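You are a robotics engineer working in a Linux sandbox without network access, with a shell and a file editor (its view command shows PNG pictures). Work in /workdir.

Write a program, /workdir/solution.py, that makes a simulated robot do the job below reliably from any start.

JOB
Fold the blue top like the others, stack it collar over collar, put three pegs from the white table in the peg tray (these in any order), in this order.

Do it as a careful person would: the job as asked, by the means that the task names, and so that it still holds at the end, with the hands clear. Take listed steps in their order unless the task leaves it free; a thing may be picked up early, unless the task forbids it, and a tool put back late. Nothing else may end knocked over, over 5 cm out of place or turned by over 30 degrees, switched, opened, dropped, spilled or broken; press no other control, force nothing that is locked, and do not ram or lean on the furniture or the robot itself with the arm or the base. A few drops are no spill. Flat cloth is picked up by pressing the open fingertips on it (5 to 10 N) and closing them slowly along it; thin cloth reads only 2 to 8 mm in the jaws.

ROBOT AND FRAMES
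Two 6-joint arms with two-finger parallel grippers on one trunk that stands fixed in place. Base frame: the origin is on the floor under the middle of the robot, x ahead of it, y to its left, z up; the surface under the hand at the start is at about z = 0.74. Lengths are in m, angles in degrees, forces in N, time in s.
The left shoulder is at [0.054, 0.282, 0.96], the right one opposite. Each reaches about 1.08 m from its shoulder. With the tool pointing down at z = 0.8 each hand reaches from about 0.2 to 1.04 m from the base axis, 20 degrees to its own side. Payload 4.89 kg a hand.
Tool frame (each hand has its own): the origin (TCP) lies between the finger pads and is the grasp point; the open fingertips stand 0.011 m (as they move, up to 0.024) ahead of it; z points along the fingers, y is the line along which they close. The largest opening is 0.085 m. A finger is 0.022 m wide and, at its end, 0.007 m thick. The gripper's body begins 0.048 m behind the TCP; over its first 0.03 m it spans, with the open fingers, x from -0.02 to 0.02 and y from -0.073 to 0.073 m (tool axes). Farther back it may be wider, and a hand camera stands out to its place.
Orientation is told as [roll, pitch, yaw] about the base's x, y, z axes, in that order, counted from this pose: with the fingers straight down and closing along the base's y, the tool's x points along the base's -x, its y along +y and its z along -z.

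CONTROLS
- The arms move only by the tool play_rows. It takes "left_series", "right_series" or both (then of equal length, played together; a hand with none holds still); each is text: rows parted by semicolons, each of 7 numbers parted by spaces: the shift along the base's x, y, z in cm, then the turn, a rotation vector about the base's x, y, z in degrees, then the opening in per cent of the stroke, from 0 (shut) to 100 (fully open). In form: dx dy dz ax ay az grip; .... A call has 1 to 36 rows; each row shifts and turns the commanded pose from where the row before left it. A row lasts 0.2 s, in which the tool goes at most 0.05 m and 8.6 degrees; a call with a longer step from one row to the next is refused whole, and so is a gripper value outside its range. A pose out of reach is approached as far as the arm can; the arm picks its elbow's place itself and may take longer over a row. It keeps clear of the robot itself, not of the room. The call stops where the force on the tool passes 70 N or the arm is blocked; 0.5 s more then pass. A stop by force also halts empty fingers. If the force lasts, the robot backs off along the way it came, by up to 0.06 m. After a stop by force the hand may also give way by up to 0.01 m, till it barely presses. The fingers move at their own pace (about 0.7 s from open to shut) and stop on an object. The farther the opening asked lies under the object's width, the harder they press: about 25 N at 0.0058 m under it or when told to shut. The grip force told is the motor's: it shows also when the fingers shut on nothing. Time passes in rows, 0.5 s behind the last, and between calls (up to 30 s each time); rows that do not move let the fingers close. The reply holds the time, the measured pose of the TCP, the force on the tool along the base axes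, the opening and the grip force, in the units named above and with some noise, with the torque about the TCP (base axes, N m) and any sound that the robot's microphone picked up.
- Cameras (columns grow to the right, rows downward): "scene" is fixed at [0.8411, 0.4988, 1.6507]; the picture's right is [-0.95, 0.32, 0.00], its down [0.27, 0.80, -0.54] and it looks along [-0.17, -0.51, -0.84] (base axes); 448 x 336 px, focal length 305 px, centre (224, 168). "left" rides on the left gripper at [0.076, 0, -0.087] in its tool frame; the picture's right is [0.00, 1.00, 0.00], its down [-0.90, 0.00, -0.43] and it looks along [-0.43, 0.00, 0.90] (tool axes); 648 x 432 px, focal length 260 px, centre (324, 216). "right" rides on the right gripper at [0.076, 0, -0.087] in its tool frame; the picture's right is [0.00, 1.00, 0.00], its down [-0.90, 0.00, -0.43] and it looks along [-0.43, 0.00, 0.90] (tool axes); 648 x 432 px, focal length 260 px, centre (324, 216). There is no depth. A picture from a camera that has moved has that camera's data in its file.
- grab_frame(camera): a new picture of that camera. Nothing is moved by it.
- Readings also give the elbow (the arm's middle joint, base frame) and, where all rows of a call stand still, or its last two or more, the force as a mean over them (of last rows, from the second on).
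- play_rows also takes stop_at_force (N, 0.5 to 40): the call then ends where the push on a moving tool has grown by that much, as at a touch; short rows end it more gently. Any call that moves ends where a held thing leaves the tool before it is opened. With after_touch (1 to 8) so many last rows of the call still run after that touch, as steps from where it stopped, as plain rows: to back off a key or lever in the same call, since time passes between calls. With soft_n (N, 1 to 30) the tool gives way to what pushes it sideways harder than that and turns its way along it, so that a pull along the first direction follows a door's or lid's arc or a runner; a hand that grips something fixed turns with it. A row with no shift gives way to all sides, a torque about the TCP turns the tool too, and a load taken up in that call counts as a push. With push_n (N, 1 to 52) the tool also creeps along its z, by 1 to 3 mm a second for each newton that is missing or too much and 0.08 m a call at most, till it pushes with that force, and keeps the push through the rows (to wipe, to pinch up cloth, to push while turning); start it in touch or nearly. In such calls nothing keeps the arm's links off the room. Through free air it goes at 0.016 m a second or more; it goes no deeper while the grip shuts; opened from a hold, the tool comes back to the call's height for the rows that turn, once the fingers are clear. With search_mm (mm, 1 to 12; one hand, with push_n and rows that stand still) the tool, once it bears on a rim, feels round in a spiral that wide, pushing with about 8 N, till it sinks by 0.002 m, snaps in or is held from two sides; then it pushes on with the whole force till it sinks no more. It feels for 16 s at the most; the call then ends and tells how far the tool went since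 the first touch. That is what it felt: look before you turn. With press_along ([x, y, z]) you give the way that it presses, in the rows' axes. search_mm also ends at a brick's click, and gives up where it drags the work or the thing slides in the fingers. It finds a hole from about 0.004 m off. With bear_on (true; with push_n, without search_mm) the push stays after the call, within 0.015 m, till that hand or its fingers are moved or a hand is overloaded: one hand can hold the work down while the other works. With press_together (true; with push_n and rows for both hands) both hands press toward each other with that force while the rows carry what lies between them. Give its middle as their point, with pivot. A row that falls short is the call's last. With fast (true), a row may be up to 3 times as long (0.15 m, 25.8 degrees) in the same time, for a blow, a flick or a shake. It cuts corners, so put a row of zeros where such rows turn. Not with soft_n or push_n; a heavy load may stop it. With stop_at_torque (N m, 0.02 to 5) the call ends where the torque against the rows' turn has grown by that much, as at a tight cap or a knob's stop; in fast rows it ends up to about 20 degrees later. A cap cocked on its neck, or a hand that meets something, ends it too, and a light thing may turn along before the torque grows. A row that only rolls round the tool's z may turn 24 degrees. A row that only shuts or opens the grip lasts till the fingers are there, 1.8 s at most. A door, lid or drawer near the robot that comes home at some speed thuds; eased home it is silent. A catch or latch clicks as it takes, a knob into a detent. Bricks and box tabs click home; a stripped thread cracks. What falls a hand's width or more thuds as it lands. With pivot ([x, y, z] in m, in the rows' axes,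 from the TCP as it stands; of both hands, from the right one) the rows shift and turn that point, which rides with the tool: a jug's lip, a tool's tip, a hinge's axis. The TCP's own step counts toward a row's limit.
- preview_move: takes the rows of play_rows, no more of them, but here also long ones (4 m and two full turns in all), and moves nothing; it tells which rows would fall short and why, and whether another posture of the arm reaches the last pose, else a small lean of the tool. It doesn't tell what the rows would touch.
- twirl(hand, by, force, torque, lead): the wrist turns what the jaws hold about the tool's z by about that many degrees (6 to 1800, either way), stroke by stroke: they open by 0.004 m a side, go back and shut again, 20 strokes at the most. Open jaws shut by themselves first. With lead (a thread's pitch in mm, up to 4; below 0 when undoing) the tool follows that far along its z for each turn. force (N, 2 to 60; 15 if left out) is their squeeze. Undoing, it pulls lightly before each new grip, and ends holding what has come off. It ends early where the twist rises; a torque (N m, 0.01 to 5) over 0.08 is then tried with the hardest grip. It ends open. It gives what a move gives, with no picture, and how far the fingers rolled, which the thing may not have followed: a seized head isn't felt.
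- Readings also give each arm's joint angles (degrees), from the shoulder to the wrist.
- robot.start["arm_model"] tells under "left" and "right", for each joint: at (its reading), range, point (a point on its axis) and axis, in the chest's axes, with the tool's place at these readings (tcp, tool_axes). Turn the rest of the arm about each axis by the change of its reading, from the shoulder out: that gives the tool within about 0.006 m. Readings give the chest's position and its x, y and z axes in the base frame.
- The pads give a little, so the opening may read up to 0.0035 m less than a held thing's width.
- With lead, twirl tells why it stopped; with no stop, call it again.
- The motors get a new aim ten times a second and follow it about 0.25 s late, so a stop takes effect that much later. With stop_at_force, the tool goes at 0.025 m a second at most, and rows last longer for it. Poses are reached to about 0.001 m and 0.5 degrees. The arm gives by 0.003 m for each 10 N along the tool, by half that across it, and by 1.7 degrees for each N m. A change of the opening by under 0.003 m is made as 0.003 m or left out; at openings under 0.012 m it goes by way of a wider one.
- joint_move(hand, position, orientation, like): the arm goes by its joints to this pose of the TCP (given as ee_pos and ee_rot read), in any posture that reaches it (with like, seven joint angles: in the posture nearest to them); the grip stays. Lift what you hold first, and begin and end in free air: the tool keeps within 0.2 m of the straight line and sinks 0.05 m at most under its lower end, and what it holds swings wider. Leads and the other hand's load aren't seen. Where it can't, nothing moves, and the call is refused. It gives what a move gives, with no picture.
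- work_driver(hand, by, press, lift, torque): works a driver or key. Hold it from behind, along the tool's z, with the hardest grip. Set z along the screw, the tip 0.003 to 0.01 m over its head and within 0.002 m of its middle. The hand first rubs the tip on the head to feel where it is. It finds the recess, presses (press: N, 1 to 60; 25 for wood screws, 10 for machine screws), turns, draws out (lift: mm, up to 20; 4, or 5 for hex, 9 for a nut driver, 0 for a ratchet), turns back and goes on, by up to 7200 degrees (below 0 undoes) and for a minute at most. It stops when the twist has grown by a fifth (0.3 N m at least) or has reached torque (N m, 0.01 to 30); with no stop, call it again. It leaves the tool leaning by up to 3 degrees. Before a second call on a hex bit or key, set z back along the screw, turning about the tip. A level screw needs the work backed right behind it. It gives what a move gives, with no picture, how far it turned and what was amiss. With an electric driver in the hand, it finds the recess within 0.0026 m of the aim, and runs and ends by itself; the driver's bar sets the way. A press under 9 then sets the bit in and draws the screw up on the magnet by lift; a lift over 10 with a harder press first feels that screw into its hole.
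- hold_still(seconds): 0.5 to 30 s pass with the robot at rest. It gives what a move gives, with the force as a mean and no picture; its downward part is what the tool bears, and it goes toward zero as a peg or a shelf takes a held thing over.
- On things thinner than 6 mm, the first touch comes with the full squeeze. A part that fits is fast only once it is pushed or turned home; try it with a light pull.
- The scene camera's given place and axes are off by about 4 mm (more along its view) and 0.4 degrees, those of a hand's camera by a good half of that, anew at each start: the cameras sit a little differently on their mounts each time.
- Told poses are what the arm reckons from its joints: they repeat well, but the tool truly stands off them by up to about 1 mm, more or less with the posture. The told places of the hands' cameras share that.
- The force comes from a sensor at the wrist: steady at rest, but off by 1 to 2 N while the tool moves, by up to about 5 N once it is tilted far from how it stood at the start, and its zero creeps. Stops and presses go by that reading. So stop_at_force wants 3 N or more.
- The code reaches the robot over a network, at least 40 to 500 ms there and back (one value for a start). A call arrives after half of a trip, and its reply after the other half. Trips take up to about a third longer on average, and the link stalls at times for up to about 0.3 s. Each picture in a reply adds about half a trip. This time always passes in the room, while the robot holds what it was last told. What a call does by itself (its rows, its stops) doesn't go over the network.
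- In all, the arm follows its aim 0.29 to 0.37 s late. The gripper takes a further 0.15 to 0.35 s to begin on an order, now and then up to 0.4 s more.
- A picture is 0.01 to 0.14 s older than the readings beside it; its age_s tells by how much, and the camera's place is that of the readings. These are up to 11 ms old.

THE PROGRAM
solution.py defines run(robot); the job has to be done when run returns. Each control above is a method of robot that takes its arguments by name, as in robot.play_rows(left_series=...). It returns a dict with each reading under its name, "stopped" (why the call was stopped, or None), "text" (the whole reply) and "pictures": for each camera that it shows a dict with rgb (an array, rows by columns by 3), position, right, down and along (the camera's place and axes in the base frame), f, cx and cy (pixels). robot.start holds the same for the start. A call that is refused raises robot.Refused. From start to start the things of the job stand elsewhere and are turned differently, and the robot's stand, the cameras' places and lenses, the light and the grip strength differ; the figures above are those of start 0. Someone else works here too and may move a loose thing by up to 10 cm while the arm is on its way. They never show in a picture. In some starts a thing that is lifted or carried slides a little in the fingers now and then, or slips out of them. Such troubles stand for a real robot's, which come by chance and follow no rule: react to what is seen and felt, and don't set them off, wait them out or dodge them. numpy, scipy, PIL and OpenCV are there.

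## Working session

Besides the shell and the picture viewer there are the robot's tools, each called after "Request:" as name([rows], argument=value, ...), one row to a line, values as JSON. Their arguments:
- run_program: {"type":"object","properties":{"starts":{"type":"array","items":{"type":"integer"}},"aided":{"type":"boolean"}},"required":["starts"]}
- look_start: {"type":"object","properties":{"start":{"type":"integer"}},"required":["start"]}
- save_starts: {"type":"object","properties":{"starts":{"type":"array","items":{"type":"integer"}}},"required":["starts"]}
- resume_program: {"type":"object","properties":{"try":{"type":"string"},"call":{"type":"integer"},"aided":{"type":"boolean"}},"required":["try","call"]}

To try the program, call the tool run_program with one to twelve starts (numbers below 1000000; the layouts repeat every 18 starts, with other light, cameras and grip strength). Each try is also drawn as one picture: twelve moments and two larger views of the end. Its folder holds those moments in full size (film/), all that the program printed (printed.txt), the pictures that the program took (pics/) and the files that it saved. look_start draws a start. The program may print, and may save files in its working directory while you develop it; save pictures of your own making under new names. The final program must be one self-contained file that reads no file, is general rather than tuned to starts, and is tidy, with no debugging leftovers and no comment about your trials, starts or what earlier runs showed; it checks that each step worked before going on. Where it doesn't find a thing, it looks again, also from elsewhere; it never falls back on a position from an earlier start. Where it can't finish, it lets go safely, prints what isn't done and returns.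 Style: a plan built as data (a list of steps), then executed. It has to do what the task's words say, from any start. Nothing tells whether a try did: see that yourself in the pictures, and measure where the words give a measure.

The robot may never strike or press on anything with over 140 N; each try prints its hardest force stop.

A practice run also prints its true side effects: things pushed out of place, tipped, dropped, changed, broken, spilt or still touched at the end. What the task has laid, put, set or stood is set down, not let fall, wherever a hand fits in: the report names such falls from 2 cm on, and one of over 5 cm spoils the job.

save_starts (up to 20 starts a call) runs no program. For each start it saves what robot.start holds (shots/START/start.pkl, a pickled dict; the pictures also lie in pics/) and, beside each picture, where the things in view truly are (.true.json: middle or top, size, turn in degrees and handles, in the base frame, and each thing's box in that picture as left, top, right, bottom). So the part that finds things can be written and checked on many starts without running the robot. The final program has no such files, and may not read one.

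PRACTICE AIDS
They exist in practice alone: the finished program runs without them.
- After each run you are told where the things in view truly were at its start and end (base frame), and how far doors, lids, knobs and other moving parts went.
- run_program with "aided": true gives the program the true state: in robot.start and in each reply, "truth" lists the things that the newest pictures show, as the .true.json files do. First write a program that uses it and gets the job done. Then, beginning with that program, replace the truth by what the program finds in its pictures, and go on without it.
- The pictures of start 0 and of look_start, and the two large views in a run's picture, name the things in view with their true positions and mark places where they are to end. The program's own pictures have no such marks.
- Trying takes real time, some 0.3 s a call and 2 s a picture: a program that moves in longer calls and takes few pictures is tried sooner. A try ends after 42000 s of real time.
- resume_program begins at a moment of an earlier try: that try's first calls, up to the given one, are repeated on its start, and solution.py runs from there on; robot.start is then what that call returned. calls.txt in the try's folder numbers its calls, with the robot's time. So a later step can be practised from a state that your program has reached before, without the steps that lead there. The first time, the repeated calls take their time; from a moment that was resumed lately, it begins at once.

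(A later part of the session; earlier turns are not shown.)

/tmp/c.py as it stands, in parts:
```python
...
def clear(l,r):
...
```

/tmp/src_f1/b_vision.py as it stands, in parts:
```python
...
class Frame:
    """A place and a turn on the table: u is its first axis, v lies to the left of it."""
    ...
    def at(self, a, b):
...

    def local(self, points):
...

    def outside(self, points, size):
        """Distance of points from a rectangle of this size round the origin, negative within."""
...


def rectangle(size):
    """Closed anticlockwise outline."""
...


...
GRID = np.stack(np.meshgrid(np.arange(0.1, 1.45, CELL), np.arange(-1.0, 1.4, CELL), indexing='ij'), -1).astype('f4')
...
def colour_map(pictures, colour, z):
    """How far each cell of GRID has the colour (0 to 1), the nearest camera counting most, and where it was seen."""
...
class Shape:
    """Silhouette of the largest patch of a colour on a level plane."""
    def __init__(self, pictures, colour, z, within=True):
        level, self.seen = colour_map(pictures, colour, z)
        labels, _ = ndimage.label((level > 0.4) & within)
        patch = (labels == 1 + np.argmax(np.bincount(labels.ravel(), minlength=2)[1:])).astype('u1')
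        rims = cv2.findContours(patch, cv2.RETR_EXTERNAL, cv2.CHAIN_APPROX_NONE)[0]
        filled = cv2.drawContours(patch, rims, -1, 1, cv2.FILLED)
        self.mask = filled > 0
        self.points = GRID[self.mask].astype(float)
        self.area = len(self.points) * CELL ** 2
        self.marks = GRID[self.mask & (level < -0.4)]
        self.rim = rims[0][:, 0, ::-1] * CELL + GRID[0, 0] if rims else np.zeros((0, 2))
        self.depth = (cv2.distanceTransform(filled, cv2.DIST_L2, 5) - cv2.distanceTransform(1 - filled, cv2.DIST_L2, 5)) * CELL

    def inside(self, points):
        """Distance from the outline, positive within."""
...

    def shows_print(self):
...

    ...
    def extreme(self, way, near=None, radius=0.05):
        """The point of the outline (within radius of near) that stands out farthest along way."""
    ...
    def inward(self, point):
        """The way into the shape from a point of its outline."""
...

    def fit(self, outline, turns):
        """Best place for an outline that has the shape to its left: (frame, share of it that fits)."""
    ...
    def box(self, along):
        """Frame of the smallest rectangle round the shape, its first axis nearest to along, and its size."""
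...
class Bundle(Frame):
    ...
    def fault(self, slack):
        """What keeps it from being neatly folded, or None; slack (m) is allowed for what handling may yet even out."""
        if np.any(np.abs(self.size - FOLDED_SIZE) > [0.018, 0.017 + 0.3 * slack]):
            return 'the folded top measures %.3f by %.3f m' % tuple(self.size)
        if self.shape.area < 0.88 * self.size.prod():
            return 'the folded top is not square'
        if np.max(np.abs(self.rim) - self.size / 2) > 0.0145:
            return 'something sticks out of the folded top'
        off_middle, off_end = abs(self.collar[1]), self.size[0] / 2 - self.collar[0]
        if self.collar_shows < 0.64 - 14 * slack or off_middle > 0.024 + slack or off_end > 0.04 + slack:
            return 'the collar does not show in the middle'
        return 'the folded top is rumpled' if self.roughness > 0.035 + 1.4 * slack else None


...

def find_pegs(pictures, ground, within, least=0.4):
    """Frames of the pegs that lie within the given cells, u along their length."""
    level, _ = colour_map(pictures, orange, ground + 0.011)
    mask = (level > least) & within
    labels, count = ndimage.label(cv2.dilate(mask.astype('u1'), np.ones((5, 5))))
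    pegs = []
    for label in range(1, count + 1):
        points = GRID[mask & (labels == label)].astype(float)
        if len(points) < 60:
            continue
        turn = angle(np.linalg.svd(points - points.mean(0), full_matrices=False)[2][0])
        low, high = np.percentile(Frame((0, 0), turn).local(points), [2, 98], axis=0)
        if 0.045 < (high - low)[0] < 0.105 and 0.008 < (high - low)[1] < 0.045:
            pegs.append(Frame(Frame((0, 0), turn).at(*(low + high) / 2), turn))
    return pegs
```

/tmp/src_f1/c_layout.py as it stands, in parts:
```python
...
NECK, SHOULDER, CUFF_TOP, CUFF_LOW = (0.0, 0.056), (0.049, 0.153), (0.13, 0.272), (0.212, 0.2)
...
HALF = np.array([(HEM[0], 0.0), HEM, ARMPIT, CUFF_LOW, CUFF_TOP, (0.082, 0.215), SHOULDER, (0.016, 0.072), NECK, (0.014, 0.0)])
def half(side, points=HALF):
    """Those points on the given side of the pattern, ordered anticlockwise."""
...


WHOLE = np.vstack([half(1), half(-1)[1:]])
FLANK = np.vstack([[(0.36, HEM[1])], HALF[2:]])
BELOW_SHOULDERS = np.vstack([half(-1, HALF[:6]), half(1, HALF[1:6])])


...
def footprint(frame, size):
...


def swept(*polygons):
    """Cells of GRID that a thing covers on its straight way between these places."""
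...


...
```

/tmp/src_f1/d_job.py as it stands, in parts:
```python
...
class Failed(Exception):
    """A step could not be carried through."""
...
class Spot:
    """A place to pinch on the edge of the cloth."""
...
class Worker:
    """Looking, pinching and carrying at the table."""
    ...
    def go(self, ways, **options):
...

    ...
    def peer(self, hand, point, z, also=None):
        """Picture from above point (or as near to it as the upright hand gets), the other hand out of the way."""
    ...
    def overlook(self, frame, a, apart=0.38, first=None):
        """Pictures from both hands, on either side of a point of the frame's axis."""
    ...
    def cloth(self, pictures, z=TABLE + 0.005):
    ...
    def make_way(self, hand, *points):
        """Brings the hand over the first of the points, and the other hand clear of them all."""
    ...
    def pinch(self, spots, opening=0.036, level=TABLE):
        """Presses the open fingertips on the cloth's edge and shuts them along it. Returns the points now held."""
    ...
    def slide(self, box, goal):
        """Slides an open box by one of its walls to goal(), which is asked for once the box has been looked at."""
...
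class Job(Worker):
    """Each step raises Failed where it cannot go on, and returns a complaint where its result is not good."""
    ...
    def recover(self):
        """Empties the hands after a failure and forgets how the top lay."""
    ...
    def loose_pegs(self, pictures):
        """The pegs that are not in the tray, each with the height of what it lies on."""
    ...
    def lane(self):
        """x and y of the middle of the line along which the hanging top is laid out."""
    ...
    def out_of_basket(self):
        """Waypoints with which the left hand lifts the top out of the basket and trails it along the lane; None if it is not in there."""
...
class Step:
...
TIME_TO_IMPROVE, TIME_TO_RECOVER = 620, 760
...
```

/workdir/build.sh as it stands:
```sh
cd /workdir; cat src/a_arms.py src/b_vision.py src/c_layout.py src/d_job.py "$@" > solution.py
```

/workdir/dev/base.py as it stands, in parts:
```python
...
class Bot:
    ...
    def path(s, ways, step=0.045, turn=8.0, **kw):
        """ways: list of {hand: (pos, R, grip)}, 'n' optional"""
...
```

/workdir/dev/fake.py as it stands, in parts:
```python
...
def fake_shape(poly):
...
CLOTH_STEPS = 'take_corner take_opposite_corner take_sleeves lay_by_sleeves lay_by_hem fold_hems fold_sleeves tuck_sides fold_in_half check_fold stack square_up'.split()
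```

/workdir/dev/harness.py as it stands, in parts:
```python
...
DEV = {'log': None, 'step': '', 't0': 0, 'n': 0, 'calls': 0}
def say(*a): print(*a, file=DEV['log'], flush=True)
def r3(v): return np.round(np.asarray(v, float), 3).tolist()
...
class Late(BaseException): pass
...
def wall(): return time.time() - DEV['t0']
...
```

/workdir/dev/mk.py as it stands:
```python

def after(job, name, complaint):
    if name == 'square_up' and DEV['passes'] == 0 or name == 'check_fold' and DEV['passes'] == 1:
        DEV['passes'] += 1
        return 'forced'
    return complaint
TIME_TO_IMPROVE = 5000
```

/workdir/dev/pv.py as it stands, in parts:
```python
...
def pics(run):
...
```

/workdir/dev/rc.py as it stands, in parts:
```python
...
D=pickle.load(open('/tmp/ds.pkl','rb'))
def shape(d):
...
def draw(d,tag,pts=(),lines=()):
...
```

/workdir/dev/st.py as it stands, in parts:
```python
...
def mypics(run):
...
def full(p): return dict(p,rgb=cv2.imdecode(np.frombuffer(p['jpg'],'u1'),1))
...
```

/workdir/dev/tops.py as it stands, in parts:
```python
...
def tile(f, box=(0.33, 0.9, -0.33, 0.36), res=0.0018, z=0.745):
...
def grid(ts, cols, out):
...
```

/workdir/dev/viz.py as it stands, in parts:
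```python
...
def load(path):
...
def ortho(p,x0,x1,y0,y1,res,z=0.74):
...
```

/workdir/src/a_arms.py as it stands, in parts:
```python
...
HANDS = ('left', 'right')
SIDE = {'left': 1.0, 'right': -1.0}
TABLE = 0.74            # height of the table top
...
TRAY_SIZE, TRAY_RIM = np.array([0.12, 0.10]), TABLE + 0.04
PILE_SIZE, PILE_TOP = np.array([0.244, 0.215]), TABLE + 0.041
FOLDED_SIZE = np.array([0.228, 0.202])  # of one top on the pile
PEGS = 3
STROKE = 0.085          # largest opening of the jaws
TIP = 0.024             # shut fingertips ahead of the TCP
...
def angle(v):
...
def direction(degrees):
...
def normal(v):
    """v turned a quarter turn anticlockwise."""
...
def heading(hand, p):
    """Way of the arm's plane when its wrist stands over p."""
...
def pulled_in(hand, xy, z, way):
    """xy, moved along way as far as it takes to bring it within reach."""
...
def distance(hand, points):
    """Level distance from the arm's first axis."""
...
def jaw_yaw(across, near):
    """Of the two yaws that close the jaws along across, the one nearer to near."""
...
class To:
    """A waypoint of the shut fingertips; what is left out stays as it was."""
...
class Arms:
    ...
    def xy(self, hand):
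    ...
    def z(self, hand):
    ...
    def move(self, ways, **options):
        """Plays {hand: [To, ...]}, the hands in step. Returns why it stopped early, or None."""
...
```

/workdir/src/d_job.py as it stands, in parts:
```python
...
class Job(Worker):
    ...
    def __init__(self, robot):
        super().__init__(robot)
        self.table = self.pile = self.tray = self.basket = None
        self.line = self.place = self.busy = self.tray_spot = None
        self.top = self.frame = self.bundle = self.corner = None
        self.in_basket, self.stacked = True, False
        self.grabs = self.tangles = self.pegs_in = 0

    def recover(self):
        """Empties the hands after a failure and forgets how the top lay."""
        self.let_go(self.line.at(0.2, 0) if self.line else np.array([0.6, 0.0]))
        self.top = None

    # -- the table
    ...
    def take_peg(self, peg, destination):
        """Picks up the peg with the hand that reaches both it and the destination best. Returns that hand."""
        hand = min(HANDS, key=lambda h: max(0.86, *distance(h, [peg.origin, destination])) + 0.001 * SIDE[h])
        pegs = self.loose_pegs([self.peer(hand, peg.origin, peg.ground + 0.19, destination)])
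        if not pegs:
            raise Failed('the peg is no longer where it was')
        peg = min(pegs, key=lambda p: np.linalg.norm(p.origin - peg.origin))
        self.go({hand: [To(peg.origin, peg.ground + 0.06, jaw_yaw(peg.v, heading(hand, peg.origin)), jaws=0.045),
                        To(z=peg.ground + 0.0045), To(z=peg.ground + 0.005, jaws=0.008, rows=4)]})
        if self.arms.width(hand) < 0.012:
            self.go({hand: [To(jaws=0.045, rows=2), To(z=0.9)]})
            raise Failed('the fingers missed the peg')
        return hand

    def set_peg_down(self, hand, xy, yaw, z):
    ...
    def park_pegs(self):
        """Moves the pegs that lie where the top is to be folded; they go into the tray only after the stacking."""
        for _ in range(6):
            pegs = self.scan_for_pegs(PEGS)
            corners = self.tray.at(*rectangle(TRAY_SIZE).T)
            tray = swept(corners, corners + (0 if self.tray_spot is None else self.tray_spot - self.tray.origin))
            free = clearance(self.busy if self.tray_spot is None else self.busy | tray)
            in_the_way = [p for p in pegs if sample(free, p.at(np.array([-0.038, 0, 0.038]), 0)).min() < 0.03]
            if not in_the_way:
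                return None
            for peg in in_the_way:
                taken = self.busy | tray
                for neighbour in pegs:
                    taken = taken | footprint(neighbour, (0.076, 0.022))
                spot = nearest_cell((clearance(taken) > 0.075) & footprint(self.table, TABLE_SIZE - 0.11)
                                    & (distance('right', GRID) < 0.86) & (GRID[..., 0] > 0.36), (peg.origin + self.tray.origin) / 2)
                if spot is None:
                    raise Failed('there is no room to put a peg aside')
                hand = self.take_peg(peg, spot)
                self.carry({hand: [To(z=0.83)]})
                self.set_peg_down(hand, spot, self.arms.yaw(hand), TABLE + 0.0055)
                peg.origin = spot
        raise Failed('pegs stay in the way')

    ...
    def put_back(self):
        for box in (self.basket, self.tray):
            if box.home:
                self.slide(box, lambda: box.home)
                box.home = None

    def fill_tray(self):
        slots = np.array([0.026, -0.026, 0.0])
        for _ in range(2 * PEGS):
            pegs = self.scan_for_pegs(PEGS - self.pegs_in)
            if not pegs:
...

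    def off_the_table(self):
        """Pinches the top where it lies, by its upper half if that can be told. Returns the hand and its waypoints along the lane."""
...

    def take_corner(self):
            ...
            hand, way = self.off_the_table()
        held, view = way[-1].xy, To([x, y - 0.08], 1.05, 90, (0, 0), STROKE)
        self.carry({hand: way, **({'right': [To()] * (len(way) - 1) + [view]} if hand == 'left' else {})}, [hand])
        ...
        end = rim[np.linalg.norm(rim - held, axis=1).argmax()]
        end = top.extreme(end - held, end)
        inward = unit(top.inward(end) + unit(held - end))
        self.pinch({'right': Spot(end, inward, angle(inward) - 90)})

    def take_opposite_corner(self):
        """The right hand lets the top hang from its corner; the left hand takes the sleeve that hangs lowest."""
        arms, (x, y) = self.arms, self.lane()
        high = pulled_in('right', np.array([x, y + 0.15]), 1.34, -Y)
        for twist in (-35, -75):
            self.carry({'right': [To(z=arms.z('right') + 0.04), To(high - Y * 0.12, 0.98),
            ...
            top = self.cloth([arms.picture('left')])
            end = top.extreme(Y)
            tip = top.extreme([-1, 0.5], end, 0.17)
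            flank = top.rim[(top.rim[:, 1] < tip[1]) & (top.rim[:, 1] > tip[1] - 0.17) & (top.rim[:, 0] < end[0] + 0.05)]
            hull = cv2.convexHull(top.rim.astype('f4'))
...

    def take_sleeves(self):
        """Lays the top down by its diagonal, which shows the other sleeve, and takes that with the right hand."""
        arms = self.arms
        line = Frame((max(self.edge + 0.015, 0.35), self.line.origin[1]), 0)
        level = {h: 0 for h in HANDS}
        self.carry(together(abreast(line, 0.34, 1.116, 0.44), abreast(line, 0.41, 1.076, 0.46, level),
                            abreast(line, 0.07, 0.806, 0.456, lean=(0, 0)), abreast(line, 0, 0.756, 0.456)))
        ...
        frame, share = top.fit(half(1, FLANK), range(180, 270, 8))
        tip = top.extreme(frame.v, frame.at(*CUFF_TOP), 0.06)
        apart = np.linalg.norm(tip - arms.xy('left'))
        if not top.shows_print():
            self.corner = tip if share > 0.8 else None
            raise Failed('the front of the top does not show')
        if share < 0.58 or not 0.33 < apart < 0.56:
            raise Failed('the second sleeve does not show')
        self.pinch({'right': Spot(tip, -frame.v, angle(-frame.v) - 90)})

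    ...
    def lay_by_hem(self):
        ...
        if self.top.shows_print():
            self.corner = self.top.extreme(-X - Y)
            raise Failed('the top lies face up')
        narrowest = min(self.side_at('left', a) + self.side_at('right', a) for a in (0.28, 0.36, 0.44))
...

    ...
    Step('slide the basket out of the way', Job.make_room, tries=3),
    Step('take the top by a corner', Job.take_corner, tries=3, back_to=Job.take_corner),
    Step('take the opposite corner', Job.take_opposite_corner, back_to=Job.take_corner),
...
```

```bash
cd /workdir; python3 - <<'E'
import re
def sub(f,a,b,n=1):
    s=open(f).read(); assert s.count(a)>=1,(f,a); assert n==0 or s.count(a)==n,(f,a,s.count(a)); open(f,'w').write(s.replace(a,b))
A,B,C,J=('src/'+x for x in('a_arms.py','b_vision.py','c_layout.py','d_job.py'))
sub(A,"PEGS = 3\n","PEGS, PEG_SIZE = 3, np.array([0.076, 0.022])\n")
sub(B,"self.marks = GRID[self.mask & (level < -0.4)]","self.marks = GRID[self.mask & (level < 0.1)]")
sub(B,"[0.018, 0.017 + 0.3 * slack]","[0.018, 0.021]")
sub(B,"self.roughness > 0.035 + 1.4 * slack","self.roughness > 0.042 + 0.7 * slack")
s=open(B).read(); i=s.index("def find_pegs(")
open(B,'w').write(s[:i]+'''def as_peg(points, narrowest):
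    """Frame of the peg that the points make up, or None."""
    if len(points) < 60:
        return None
    axes = Frame((0, 0), angle(np.linalg.svd(points - points.mean(0), full_matrices=False)[2][0]))
    low, high = np.percentile(axes.local(points), [2, 98], axis=0)
    length, width = high - low
    return Frame(axes.at(*(low + high) / 2), axes.turn) if 0.045 < length < 0.105 and narrowest < width < 0.045 else None


def touching_pegs(points):
    """Parts the points of pegs that touch each other: the fullest peg-sized strip first."""
    pegs = []
    while 60 < len(points) < 2500 and len(pegs) < PEGS:
        strips = [Frame(middle, turn) for middle in points[::len(points) // 60] for turn in range(0, 180, 10)]
        strip = max(strips, key=lambda s: (s.outside(points, PEG_SIZE) < 0).sum())
        own = strip.outside(points, PEG_SIZE) < 0.004
        pegs.append(as_peg(points[own], 0.014))
        points = points[~own]
    return [peg for peg in pegs if peg]


def find_pegs(pictures, ground, within, least=0.4):
    """Frames of the pegs that lie within the given cells, u along their length."""
    level, _ = colour_map(pictures, orange, ground + 0.011)
    mask = (level > least) & within
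    labels, count = ndimage.label(cv2.dilate(mask.astype('u1'), np.ones((5, 5))))
    pegs = []
    for label in range(1, count + 1):
        points = GRID[mask & (labels == label)].astype(float)
        peg = as_peg(points, 0.008)
        pegs += [peg] if peg else touching_pegs(points)
    return pegs
''')
sub(C,'''BELOW_SHOULDERS = np.vstack([half(-1, HALF[:6]), half(1, HALF[1:6])])
''','''YOKE = np.vstack([HALF[2:], half(-1, HALF[6:9])])
BELOW_SHOULDERS = np.vstack([half(-1, HALF[:6]), half(1, HALF[1:6])])


def find_cuffs(top):
    """For each hand, the cuff by which it lays the top face down, as far as a sleeve and the shoulders lie open."""
    frame, share = max((top.fit(half(side, YOKE), range(0, 360, 9)) for side in (1, -1)), key=lambda fit: fit[1])
    if share < (0.69 if top.area > 0.15 else 0.82):
        return {}
    sides = {h: -SIDE[h] if top.shows_print() else SIDE[h] for h in HANDS}
    tips = {h: top.extreme(side * frame.v, frame.at(CUFF_TOP[0], side * CUFF_TOP[1]), 0.06) for h, side in sides.items()}
    return {h: tip for h, tip in tips.items() if sides[h] * frame.local(tip)[1] > 0.195}
''')
sub(J,'''        self.top = self.frame = self.bundle = self.corner = None
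        self.in_basket, self.stacked = True, False
''','''        self.top = self.frame = self.bundle = None
        self.in_basket, self.stacked = True, False
        self.by_cuff = ()       # the hands that took their cuff straight off the table
''')
sub(J,'''np.array([0.6, 0.0]))
        self.top = None
''','''np.array([0.6, 0.0]))
        self.top, self.by_cuff = None, ()
''')
sub(J,'''        peg = min(pegs, key=lambda p: np.linalg.norm(p.origin - peg.origin))
        self.go({hand: [To(peg.origin, peg.ground + 0.06, jaw_yaw(peg.v, heading(hand, peg.origin)), jaws=0.045),
                        To(z=peg.ground + 0.0045), To(z=peg.ground + 0.005, jaws=0.008, rows=4)]})
        if self.arms.width(hand) < 0.012:
            self.go({hand: [To(jaws=0.045, rows=2), To(z=0.9)]})
            raise Failed('the fingers missed the peg')
        return hand
''','''        peg = min(pegs, key=lambda p: np.linalg.norm(p.origin - peg.origin) + 0.1 * (self.finger_room(p, pegs) < 0.002))
        opening = 0.045 if self.finger_room(peg, pegs) > 0.012 else 0.034
        self.go({hand: [To(peg.origin, peg.ground + 0.06, jaw_yaw(peg.v, heading(hand, peg.origin)), jaws=opening), To(z=peg.ground + 0.028)]})
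        self.arms.move({hand: [To(z=peg.ground + 0.0045)]}, stop_at_force=8)
        if self.arms.z(hand) < peg.ground + 0.012:
            self.go({hand: [To(z=self.arms.z(hand) + 0.0005, jaws=0.008, rows=4)]})
        if not 0.012 < self.arms.width(hand) < 0.03:
            self.go({hand: [To(jaws=opening, rows=2), To(z=0.9)]})
            raise Failed('the fingers missed the peg')
        return hand

    def finger_room(self, peg, pegs):
        """How far the narrowly opened fingers stay from the things round a peg."""
        fingers = peg.at(*rectangle((0.022, 0.048)).T)
        things = [(self.tray, TRAY_SIZE), (self.pile, PILE_SIZE)] + [(p, PEG_SIZE) for p in pegs if p is not peg]
        return min(thing.outside(fingers, size).min() for thing, size in things)
''')
sub(J,"footprint(neighbour, (0.076, 0.022))","footprint(neighbour, PEG_SIZE)")
sub(J,'''        for box in (self.basket, self.tray):
            if box.home:
                self.slide(box, lambda: box.home)
                box.home = None
''','''        for box in (self.basket, self.tray):
            if box.home:
                way = swept(*(frame.at(*rectangle(box.size).T) for frame in (box, box.home)))
                if not (self.stacked or self.in_basket) and (way & self.see_top().mask).any():
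                    return 'the top lies in the way'
                self.slide(box, lambda: box.home)
                box.home = None
        return None
''')
s=open(J).read(); i=s.index("    def off_the_table(self):"); j=s.index("        held, view = way[-1].xy")
open(J,'w').write(s[:i]+'''    def see_top(self):
        """Looks for the top where it is expected, and then along the table."""
        if self.stacked:
            return self.cloth([self.peer('right', self.pile.origin, 1.15)], PILE_TOP + 0.015)
        pictures = []
        for shift in (0, -0.3, 0.2):
            pictures += self.overlook(Frame(self.line.at(0, shift), 0), 0.2)
            if Shape(pictures, blue, TABLE + 0.005).area > 0.025:
                break
        return self.cloth(pictures)

    def clear_of_things(self, points):
        """Whether the fingers fit between these points and the tray or the pile's edge."""
        return (self.tray.outside(points, TRAY_SIZE) > 0.035) & (np.abs(self.pile.outside(points, PILE_SIZE)) > 0.04)

    def take_cuffs(self):
        """Takes a top that lies half open on the table by both cuffs, or by one if they lie crosswise."""
        self.top, self.by_cuff = None, ()
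        if self.in_basket or self.stacked:
            return
        self.top = self.see_top()
        cuffs = {h: cuff for h, cuff in find_cuffs(self.top).items() if distance(h, cuff) < 1.03 and self.clear_of_things(cuff)}
        if len(cuffs) == 2 and (cuffs['left'] - cuffs['right'])[1] < 0.25:
            del cuffs['right']
        spots = {h: Spot(cuff, self.top.inward(cuff), 0) for h, cuff in cuffs.items()}
        if len(spots) == 1:
            (hand, spot), = spots.items()
            spot.yaw = heading(hand, spot.edge)
            self.make_way(hand, spot.edge, *self.trail_ends(hand))
        if spots:
            try:
                self.pinch(spots)
                self.by_cuff = tuple(spots)
            except Failed:
                self.recover()

    def take_anywhere(self):
        """Pinches the top's upper layers, beside the print if that shows, else at another place each time. Returns the hand."""
        top = self.top or self.see_top()
        depth = top.inside(top.points)
        points = top.points[self.clear_of_things(top.points) & (depth > min(0.04, depth.max() / 2))]
        if len(points) == 0:
            raise Failed('there is no place to take the top by')
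        if top.shows_print():
            point = points[np.linalg.norm(points - np.median(top.marks, axis=0) - 0.03 * Y, axis=1).argmin()]
        else:
            point = points[np.argmax(points @ direction(70 + 140 * self.tangles))]
            self.tangles += 1
        hand = 'left' if distance('left', point) < max(0.98, distance('right', point)) else 'right'
        self.make_way(hand, point, *self.trail_ends(hand))
        across = normal(direction(heading(hand, point)))
        level = PILE_TOP if self.pile.outside(point, PILE_SIZE) < 0 else TABLE
        self.pinch({hand: Spot(point - across * 0.01, across, heading(hand, point))}, level=level + (0.004 if top.area < 0.07 else 0.0025))
        return hand

    def trail_ends(self, hand):
        """Where a hand lets the top hang, and where it ends after trailing it along the lane."""
        x, y = self.lane()
        return np.array([x, y - (0.11 if self.by_cuff else 0.18)]), pulled_in(hand, np.array([x, y + 0.24]), 0.77, -Y)

    def off_the_table(self):
        """The hand that holds the top, and the waypoints with which it lifts it and trails it along the lane."""
        hand = 'left' if self.by_cuff else self.take_anywhere()
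        high, low = self.trail_ends(hand)
        on_pile = self.pile.outside(self.arms.xy(hand), PILE_SIZE) < 0
        return hand, [To(z=0.87), To(z=1.2) if on_pile else To(high + 0.08 * Y, 1.1), To(high, 1.31, 0, direction(heading(hand, high)) * 40),
                      To(rows=2), To(high + 0.02 * Y, 1.27), To(low, 0.82, lean=(0, 0))]

    def take_corner(self):
        """Lets the top hang and lays it down; the right hand takes the end that hung lowest."""
        if 'right' in self.by_cuff:
            return
        arms, (x, y) = self.arms, self.lane()
        hand, way = 'left', self.in_basket and self.out_of_basket()
        if not way:
            self.in_basket = False
            hand, way = self.off_the_table()
'''+s[j:])
sub(J,'''        end = top.extreme(end - held, end)
''','''        end = top.extreme(end - held, end)
        if self.tray.outside(end, TRAY_SIZE) < 0.02:
            raise Failed('the end of the top lies against the tray')
''')
sub(J,'''the left hand takes the sleeve that hangs lowest."""
''','''the left hand takes the sleeve that hangs lowest."""
        if 'left' in self.by_cuff:
            return
''')
sub(J,'''            end = top.extreme(Y)
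            tip = top.extreme([-1, 0.5], end, 0.17)
''','''            tip = end = top.extreme(Y)
            if self.by_cuff:    # then a corner of the hem hangs lowest
                break
            tip = top.extreme([-1, 0.5], end, 0.17)
''')
sub(J,'''and takes that with the right hand."""
        arms = self.arms
''','''and takes that with the right hand."""
        if len(self.by_cuff) == 2:
            return
        arms = self.arms
''')
sub(J,'''        tip = top.extreme(frame.v, frame.at(*CUFF_TOP), 0.06)
        apart = np.linalg.norm(tip - arms.xy('left'))
        if not top.shows_print():
            self.corner = tip if share > 0.8 else None
            raise Failed('the front of the top does not show')
        if share < 0.58 or not 0.33 < apart < 0.56:
''','''        tip, held = top.extreme(frame.v, frame.at(*CUFF_TOP), 0.06), arms.xy('left')
        if not top.shows_print() or np.linalg.norm(find_cuffs(top).get('left', held) - held) > 0.2:
            raise Failed('the left hand does not hold its sleeve')
        if share < 0.58 or not 0.33 < np.linalg.norm(tip - held) < 0.56:
''')
sub(J,'''            self.corner = self.top.extreme(-X - Y)
''','')
sub(J,"back_to=Job.take_corner","back_to=Job.take_cuffs",0)
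sub(J,"    Step('take the top by a corner',","    Step('take the top by its cuffs if they show', Job.take_cuffs, tries=2),\n    Step('take the top by a corner',")
E
sh build.sh; cat > /tmp/t.py <<'E'
import sys; sys.path.insert(0,'/workdir/dev')
from rc import *
def job(i):
    top=shape(D[i]); return S.find_cuffs(top),top.area,top.shows_print()
if __name__=='__main__':
    with Pool(2) as p: R=p.map(job,range(len(D)))
    ts=[]; import collections; N=collections.Counter()
    for d,(c,a,pr) in zip(D,R):
        kind=d['tag'].split()[1]; err={h:np.linalg.norm(p-d['truth'][3 if h=='left' else 2][:2]) for h,p in c.items()} if d['truth'] else {}
        N[kind[:1] if kind[0]=='#' else kind,len(c),max(err.values(),default=0)>0.09]+=1
        if (kind[0]=='#' and c) or max(err.values(),default=0)>0.07 or (kind=='lay_by_hem' and len(c)<2) or (kind=='take_sleeves' and len(c)==1):
            ts.append(draw(d,d['tag']+'\na%.3f '%a+' '.join('%.2f'%e for e in err.values()),[(p,(0,255,0) if h=='left' else (255,0,0)) for h,p in c.items()]))
    for k in sorted(N): print(k,N[k])
    grid(ts,8,'/tmp/a.png')
E
python3 dev/ds.py; python3 /tmp/t.py
```

```text
200
('#', 0, False) 7
('#', 2, False) 7
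('lay_by_hem', 0, False) 2
('lay_by_hem', 1, np.False_) 6
('lay_by_hem', 2, np.False_) 36
('lay_by_hem', 2, np.True_) 4
('lay_by_sleeves', 0, False) 56
('lay_by_sleeves', 1, np.False_) 1
('take_corner', 0, False) 9
('take_corner', 2, np.False_) 2
('take_sleeves', 0, False) 15
('take_sleeves', 1, np.False_) 3
('take_sleeves', 2, np.False_) 52
```

View /tmp/a.png

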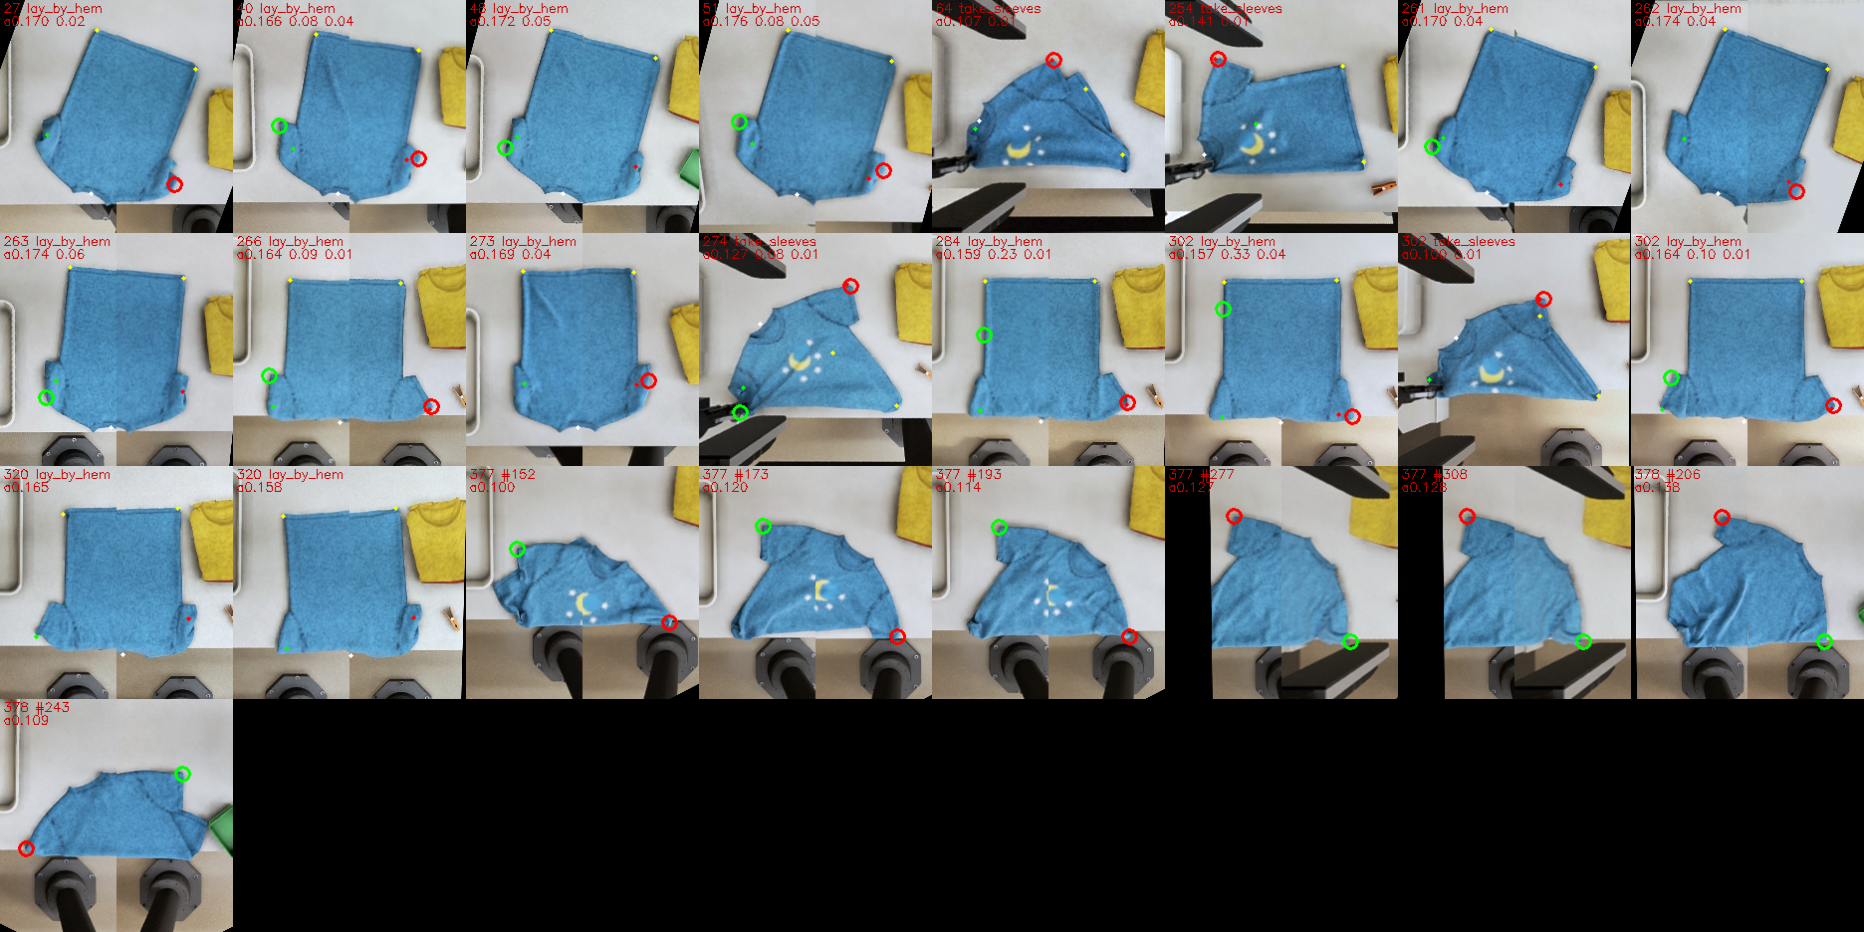

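```bash
cd /workdir; cat > /tmp/t.py <<'E'
import sys,glob,re,ast,time; sys.path.insert(0,'/workdir/dev')
from st import *
import pv
def job_of(edge,end,pile,tray,stacked):
    J=S.Job.__new__(S.Job); J.table=S.Frame(np.array([edge,end])+S.TABLE_SIZE*[.5,-.5],0); J.pile=S.Frame(*pile); J.tray=S.Frame(*tray); J.stacked=stacked; return J
ld=lambda x:{a:(np.array(v) if a in('position','right','down','along') else v) for a,v in load(x).items()}
J=job_of(.35,1.034,([0.568,-0.1],-5.7),([0.612,-0.333],-36.2),True)
P={n:f for n,t,f in pv.pics('020_start369')}; ts=[]
for ns in ([157,158],[157,158,161,162,164,165],[164],[158]):
    t0=time.time(); pegs=J.loose_pegs([ld(P[n]) for n in ns]); print(ns,[(p.origin.round(3).tolist(),round(p.turn),round(J.finger_room(p,pegs),3)) for p in pegs],round(time.time()-t0,2))
    b=(0.65,0.9,-0.3,-0.02); im=pv.top(P[164 if 164 in ns else 158],b,0.001,0.751)
    for p in pegs: cv2.polylines(im,[np.int32([((b[3]-y)/.001,(b[1]-x)/.001) for x,y in p.at(*S.rectangle(S.PEG_SIZE).T)])],True,(0,0,255),1)
    ts.append(im)
keep=S.touching_pegs; hits=[]
def spy(points):
    r=keep(points)
    if r: hits.append(r)
    return r
S.touching_pegs=spy; n=0
for d in sorted(glob.glob('runs/01[89]*/mypics.pkl')+glob.glob('runs/017*/mypics.pkl')):
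    r=d.split('/')[1]; l=[x for x in open(f'runs/{r}/log.txt') if x.startswith('LAYOUT')][0]
    m=re.search(r'edge (\[.*?\]) pile (\(.*?\)) tray (\(.*?\))',l); e,pile,tray=map(ast.literal_eval,m.groups())
    Q=[p for p in mypics(r) if p['step'] in('park_pegs','fill_tray')]; i=0
    while i<len(Q):
        k=2 if Q[i]['position'][2]>1.2 and i+1<len(Q) and Q[i+1]['position'][2]>1.2 else 1; Ps=[full(p) for p in Q[i:i+k]]; i+=k
        if not Ps[0].get('jaws_open',True): continue
        J=job_of(*e,pile,tray,Ps[0]['step']=='fill_tray'); hits.clear(); pegs=J.loose_pegs(Ps); n+=1
        if hits:
            c=hits[0][0].origin; print(r,Ps[0]['step'],k,[[p.origin.round(3).tolist() for p in h] for h in hits],len(pegs))
            b=(c[0]-.125,c[0]+.125,c[1]-.14,c[1]+.14); p=min(Ps,key=lambda p:np.linalg.norm(p['position'][:2]-c)); im=np.ascontiguousarray(ortho(p,*b,0.001,0.751))
            for q in sum(hits,[]): cv2.polylines(im,[np.int32([((b[3]-y)/.001,(b[1]-x)/.001) for x,y in q.at(*S.rectangle(S.PEG_SIZE).T)])],True,(0,0,255),1)
            ts.append(im)
print(n); grid([cv2.resize(t,(280,250)) for t in ts[:30]],6,'/tmp/a.png')
E
python3 /tmp/t.py
```

```text
[157, 158] [([0.794, -0.157], 81, np.float64(0.0)), ([0.775, -0.178], -20, np.float64(-0.01))] 0.55
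[157, 158, 161, 162, 164, 165] [([0.774, -0.182], -20, np.float64(0.002)), ([0.793, -0.127], 111, np.float64(0.023))] 1.11
[164] [([0.791, -0.131], -70, np.float64(0.022)), ([0.773, -0.185], -18, np.float64(0.001))] 0.34
[158] [([0.776, -0.177], -20, np.float64(-0.005)), ([0.797, -0.142], -80, np.float64(0.008))] 0.34
017_start68 park_pegs 1 [[[0.729, -0.353]]] 3
018_start259 park_pegs 1 [[[0.533, 0.168]]] 3
214
```

View /tmp/a.png

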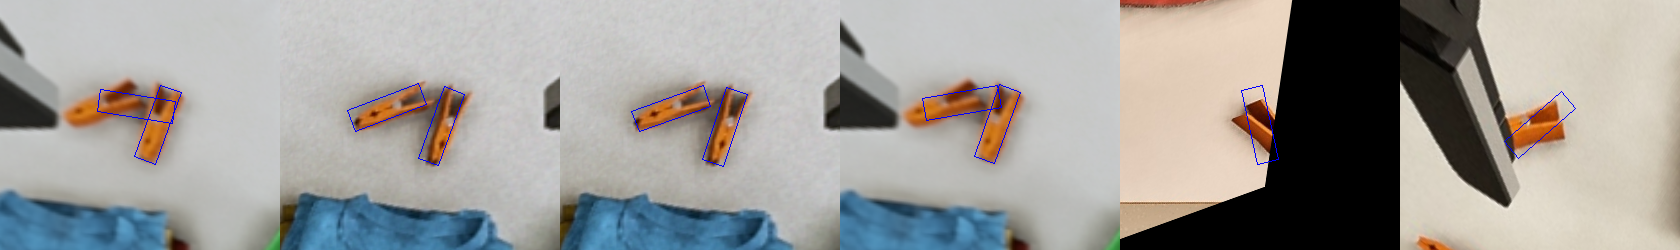

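```bash
cd /workdir; python3 - <<'E'
def sub(f,a,b,n=1):
    s=open(f).read(); assert s.count(a)>=1,(f,a); assert n==0 or s.count(a)==n,(f,a,s.count(a)); open(f,'w').write(s.replace(a,b))
B='src/b_vision.py'
sub(B,'''        strip = max(strips, key=lambda s: (s.outside(points, PEG_SIZE) < 0).sum())
''','''        strip = max(strips, key=lambda s: 2 * (s.outside(points, PEG_SIZE) < 0).sum() - (s.outside(points, PEG_SIZE + 0.02 * X) < 0).sum())
''')
sub(B,'''    return [peg for peg in pegs if peg]
''','''    pegs = [peg for peg in pegs if peg]
    return pegs if len(pegs) > 1 else []
''')
sub(B,"the fullest peg-sized strip first.","first the fullest peg-sized strip with bare ends.")
E
sh build.sh; python3 /tmp/t.py
cat > dev/r7.py <<'E'


# Forced recoveries: after each good lay_by_sleeves the top is taken up in a wrong way.
SCRIPTS = {
    0: 'wrongL any right', 5: 'any wrongR any', 11: 'right any wrongL', 14: 'wrongR any right', 17: 'any wrongL any',
    2: 'wrongL any right', 6: 'any wrongR any', 7: 'right any wrongL', 9: 'swap any wrongR', 3: 'any any any', 13: 'wrongR any any', 16: 'any swap any'}
_take_cuffs, _find_cuffs = Job.take_cuffs, find_cuffs
def find_cuffs(top):
    mode, DEV['mode'] = DEV.get('mode'), None
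    if mode is None:
        c = _find_cuffs(top); say('   note cuffs', {h: r3(p) for h, p in c.items()}); return c
    l, r = top.extreme([-0.4, 1]), top.extreme([-0.4, -1]); say('   note forced', mode, r3(l), r3(r))
    return {'any': {}, 'wrongL': {'left': r}, 'wrongR': {'right': l}, 'right': {'right': r}, 'swap': {}}[mode]
def before(job, name):
    if wall() > 11500: raise Late()
def after(job, name, complaint):
    if name == 'survey': DEV['todo'] = SCRIPTS.get(DEV['layout'], 'any any any').split() + ['any'] * 9
    if name == 'lay_by_sleeves' and not complaint and DEV['todo'][0] != 'swap':
        DEV['mode'] = DEV['todo'].pop(0); return 'forced ' + DEV['mode']
    if name == 'fold_sleeves' and DEV['todo'][0] == 'swap':
        DEV['todo'].pop(0); return 'forced from the folded sides'
    return complaint
TIME_TO_IMPROVE = TIME_TO_RECOVER = 5000
E
cat > dev/mk2.py <<'E'

_fake = Worker.cloth
def fake2(self, pictures, z=TABLE + 0.005):
    if DEV['step'] == 'take_cuffs' or DEV['step'] == 'put_back':
        DEV['q'] = DEV.get('q', -1) + 1; W = WHOLE; x, y = max(self.edge + 0.015, 0.35), self.line.origin[1]; k = DEV['q'] % 4
        f = Frame([x + 0.27, y + 0.228 - 0.088], 219) if k % 2 else Frame([x + 0.27, y - 0.228 + 0.088], -219)
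        t = fake_shape(f.at(*W[W[:, 1] * (1 if k % 2 else -1) > -0.25].T).clip([x - 0.02, -9], 9))
        if k in (0, 3): t.marks = np.tile(f.at(0.17, 0.0), (200, 1))
        return t
    if DEV['step'] == 'take_corner' and len(pictures) == 2: return fake_shape(self.line.at(*WHOLE.T))
    return _fake(self, pictures, z)
Worker.cloth = fake2
CLOTH_STEPS.append('take_cuffs')
_fc = find_cuffs
def find_cuffs(top):
    c = _fc(top)
    if DEV['step'] == 'take_cuffs': print('cuffs', DEV['q'], {h: r3(p) for h, p in c.items()})
    if DEV['step'] == 'take_cuffs' and DEV['q'] == 5: c.pop('left', 0)
    if DEV['step'] == 'take_cuffs' and DEV['q'] == 6: c = {}
    return c
def after(job, name, complaint):
    if name == 'take_cuffs': print('by', job.by_cuff)
    if name == 'lay_by_sleeves' and DEV.get('q', 0) < 6: return 'forced'
    if name == 'square_up' and DEV['passes'] == 0:
        DEV['passes'] += 1
        return 'forced'
    return complaint
E
sh build.sh dev/harness.py dev/fake.py dev/mk.py dev/mk2.py; (python3 dev/m2.py 0 > /tmp/m0.txt 2>&1 & python3 dev/m2.py 6 > /tmp/m6.txt 2>&1; wait); cut -c1-200 /tmp/m0.txt /tmp/m6.txt
```

```text
[157, 158] [([0.775, -0.179], -21, np.float64(-0.005)), ([0.798, -0.145], -81, np.float64(0.007))] 0.68
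[157, 158, 161, 162, 164, 165] [([0.774, -0.182], -20, np.float64(0.002)), ([0.793, -0.127], 111, np.float64(0.023))] 1.28
[164] [([0.791, -0.131], -70, np.float64(0.022)), ([0.773, -0.185], -18, np.float64(0.001))] 0.46
[158] [([0.776, -0.177], -20, np.float64(-0.005)), ([0.797, -0.142], -80, np.float64(0.008))] 0.48
214
by ()
Beginning the top anew: forced.
cuffs 0 {'left': [0.954, 0.154], 'right': [0.678, -0.248]}
by ('left',)
Beginning the top anew: forced.
cuffs 1 {'left': [0.954, -0.154], 'right': [0.678, 0.248]}
by ('right',)
Beginning the top anew: forced.
cuffs 2 {'left': [0.678, -0.248], 'right': [0.954, 0.154]}
by ()
Beginning the top anew: forced.
cuffs 3 {'left': [0.678, 0.248], 'right': [0.954, -0.154]}
by ('left', 'right')
Beginning the top anew: forced.
cuffs 4 {'left': [0.954, 0.154], 'right': [0.678, -0.248]}
by ('left',)
Beginning the top anew: forced.
cuffs 5 {'left': [0.954, -0.154], 'right': [0.678, 0.248]}
by ('right',)
Beginning the top anew: forced.
cuffs 6 {'left': [0.678, -0.248], 'right': [0.954, 0.154]}
by ()
Beginning the top anew: forced.
by ()
0 t 914 pics 114
   LAYOUT 0 [] edge [0.6, 0.69] pile ([0.88, -0.52], -0.0) tray ([0.789, -0.216], 38.3) place ([0.61, -0.0], 0.0) line ([0.63, 0.0], 0.0) spot [ 0.67799997 -0.34999999]
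    park_pegs    BAD call 5 {'near': (np.float64(0.05), 'upper', 'knuckle', 12, array([0.48, 0.68, 1.1 ]), array([0.32, 0.26, 0.95]))}
by ()
Beginning the top anew: forced.
cuffs 0 {'left': [0.688, 0.58], 'right': [0.41, 0.18]}
by ('left', 'right')
Beginning the top anew: forced.
cuffs 1 {'left': [0.688, 0.272], 'right': [0.412, 0.674]}
by ('left',)
Beginning the top anew: forced.
cuffs 2 {'left': [0.41, 0.18], 'right': [0.688, 0.58]}
by ('left',)
Beginning the top anew: forced.
cuffs 3 {'left': [0.412, 0.674], 'right': [0.688, 0.272]}
by ('left', 'right')
Beginning the top anew: forced.
cuffs 4 {'left': [0.688, 0.58], 'right': [0.41, 0.18]}
by ('left', 'right')
Beginning the top anew: forced.
cuffs 5 {'left': [0.688, 0.272], 'right': [0.412, 0.674]}
by ()
Beginning the top anew: forced.
cuffs 6 {'left': [0.41, 0.18], 'right': [0.688, 0.58]}
by ()
Beginning the top anew: forced.
by ()
6 t 845 pics 105
   LAYOUT 6 [] edge [0.2, 1.09] pile ([0.495, 0.033], 4.2) tray ([0.37, -0.28], 19.8) place ([0.37, 0.493], -15.0) line ([0.35, 0.426], 0.0) spot None
```

```bash
cd /workdir; sed -i 's/(self.tray.outside(points, TRAY_SIZE) > 0.035)/(self.tray.outside(points, TRAY_SIZE) > 0.025)/' src/d_job.py
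python3 - <<'E'
s=open('dev/r7.py').read()
s=s.replace("6: 'any wrongR any'","6: 'any wrongL any'").replace("3: 'any any any', 13: 'wrongR any any'","3: 'wrongR any any', 13: 'any any any'").replace("9: 'swap any wrongR'","9: 'swap any wrongL'")
open('dev/r7.py','w').write(s)
E
rm -rf /tmp/src_f2; cp -r src /tmp/src_f2; sh build.sh dev/harness.py dev/r7.py; python3 -c "import solution"
```

```text
(no output)
```

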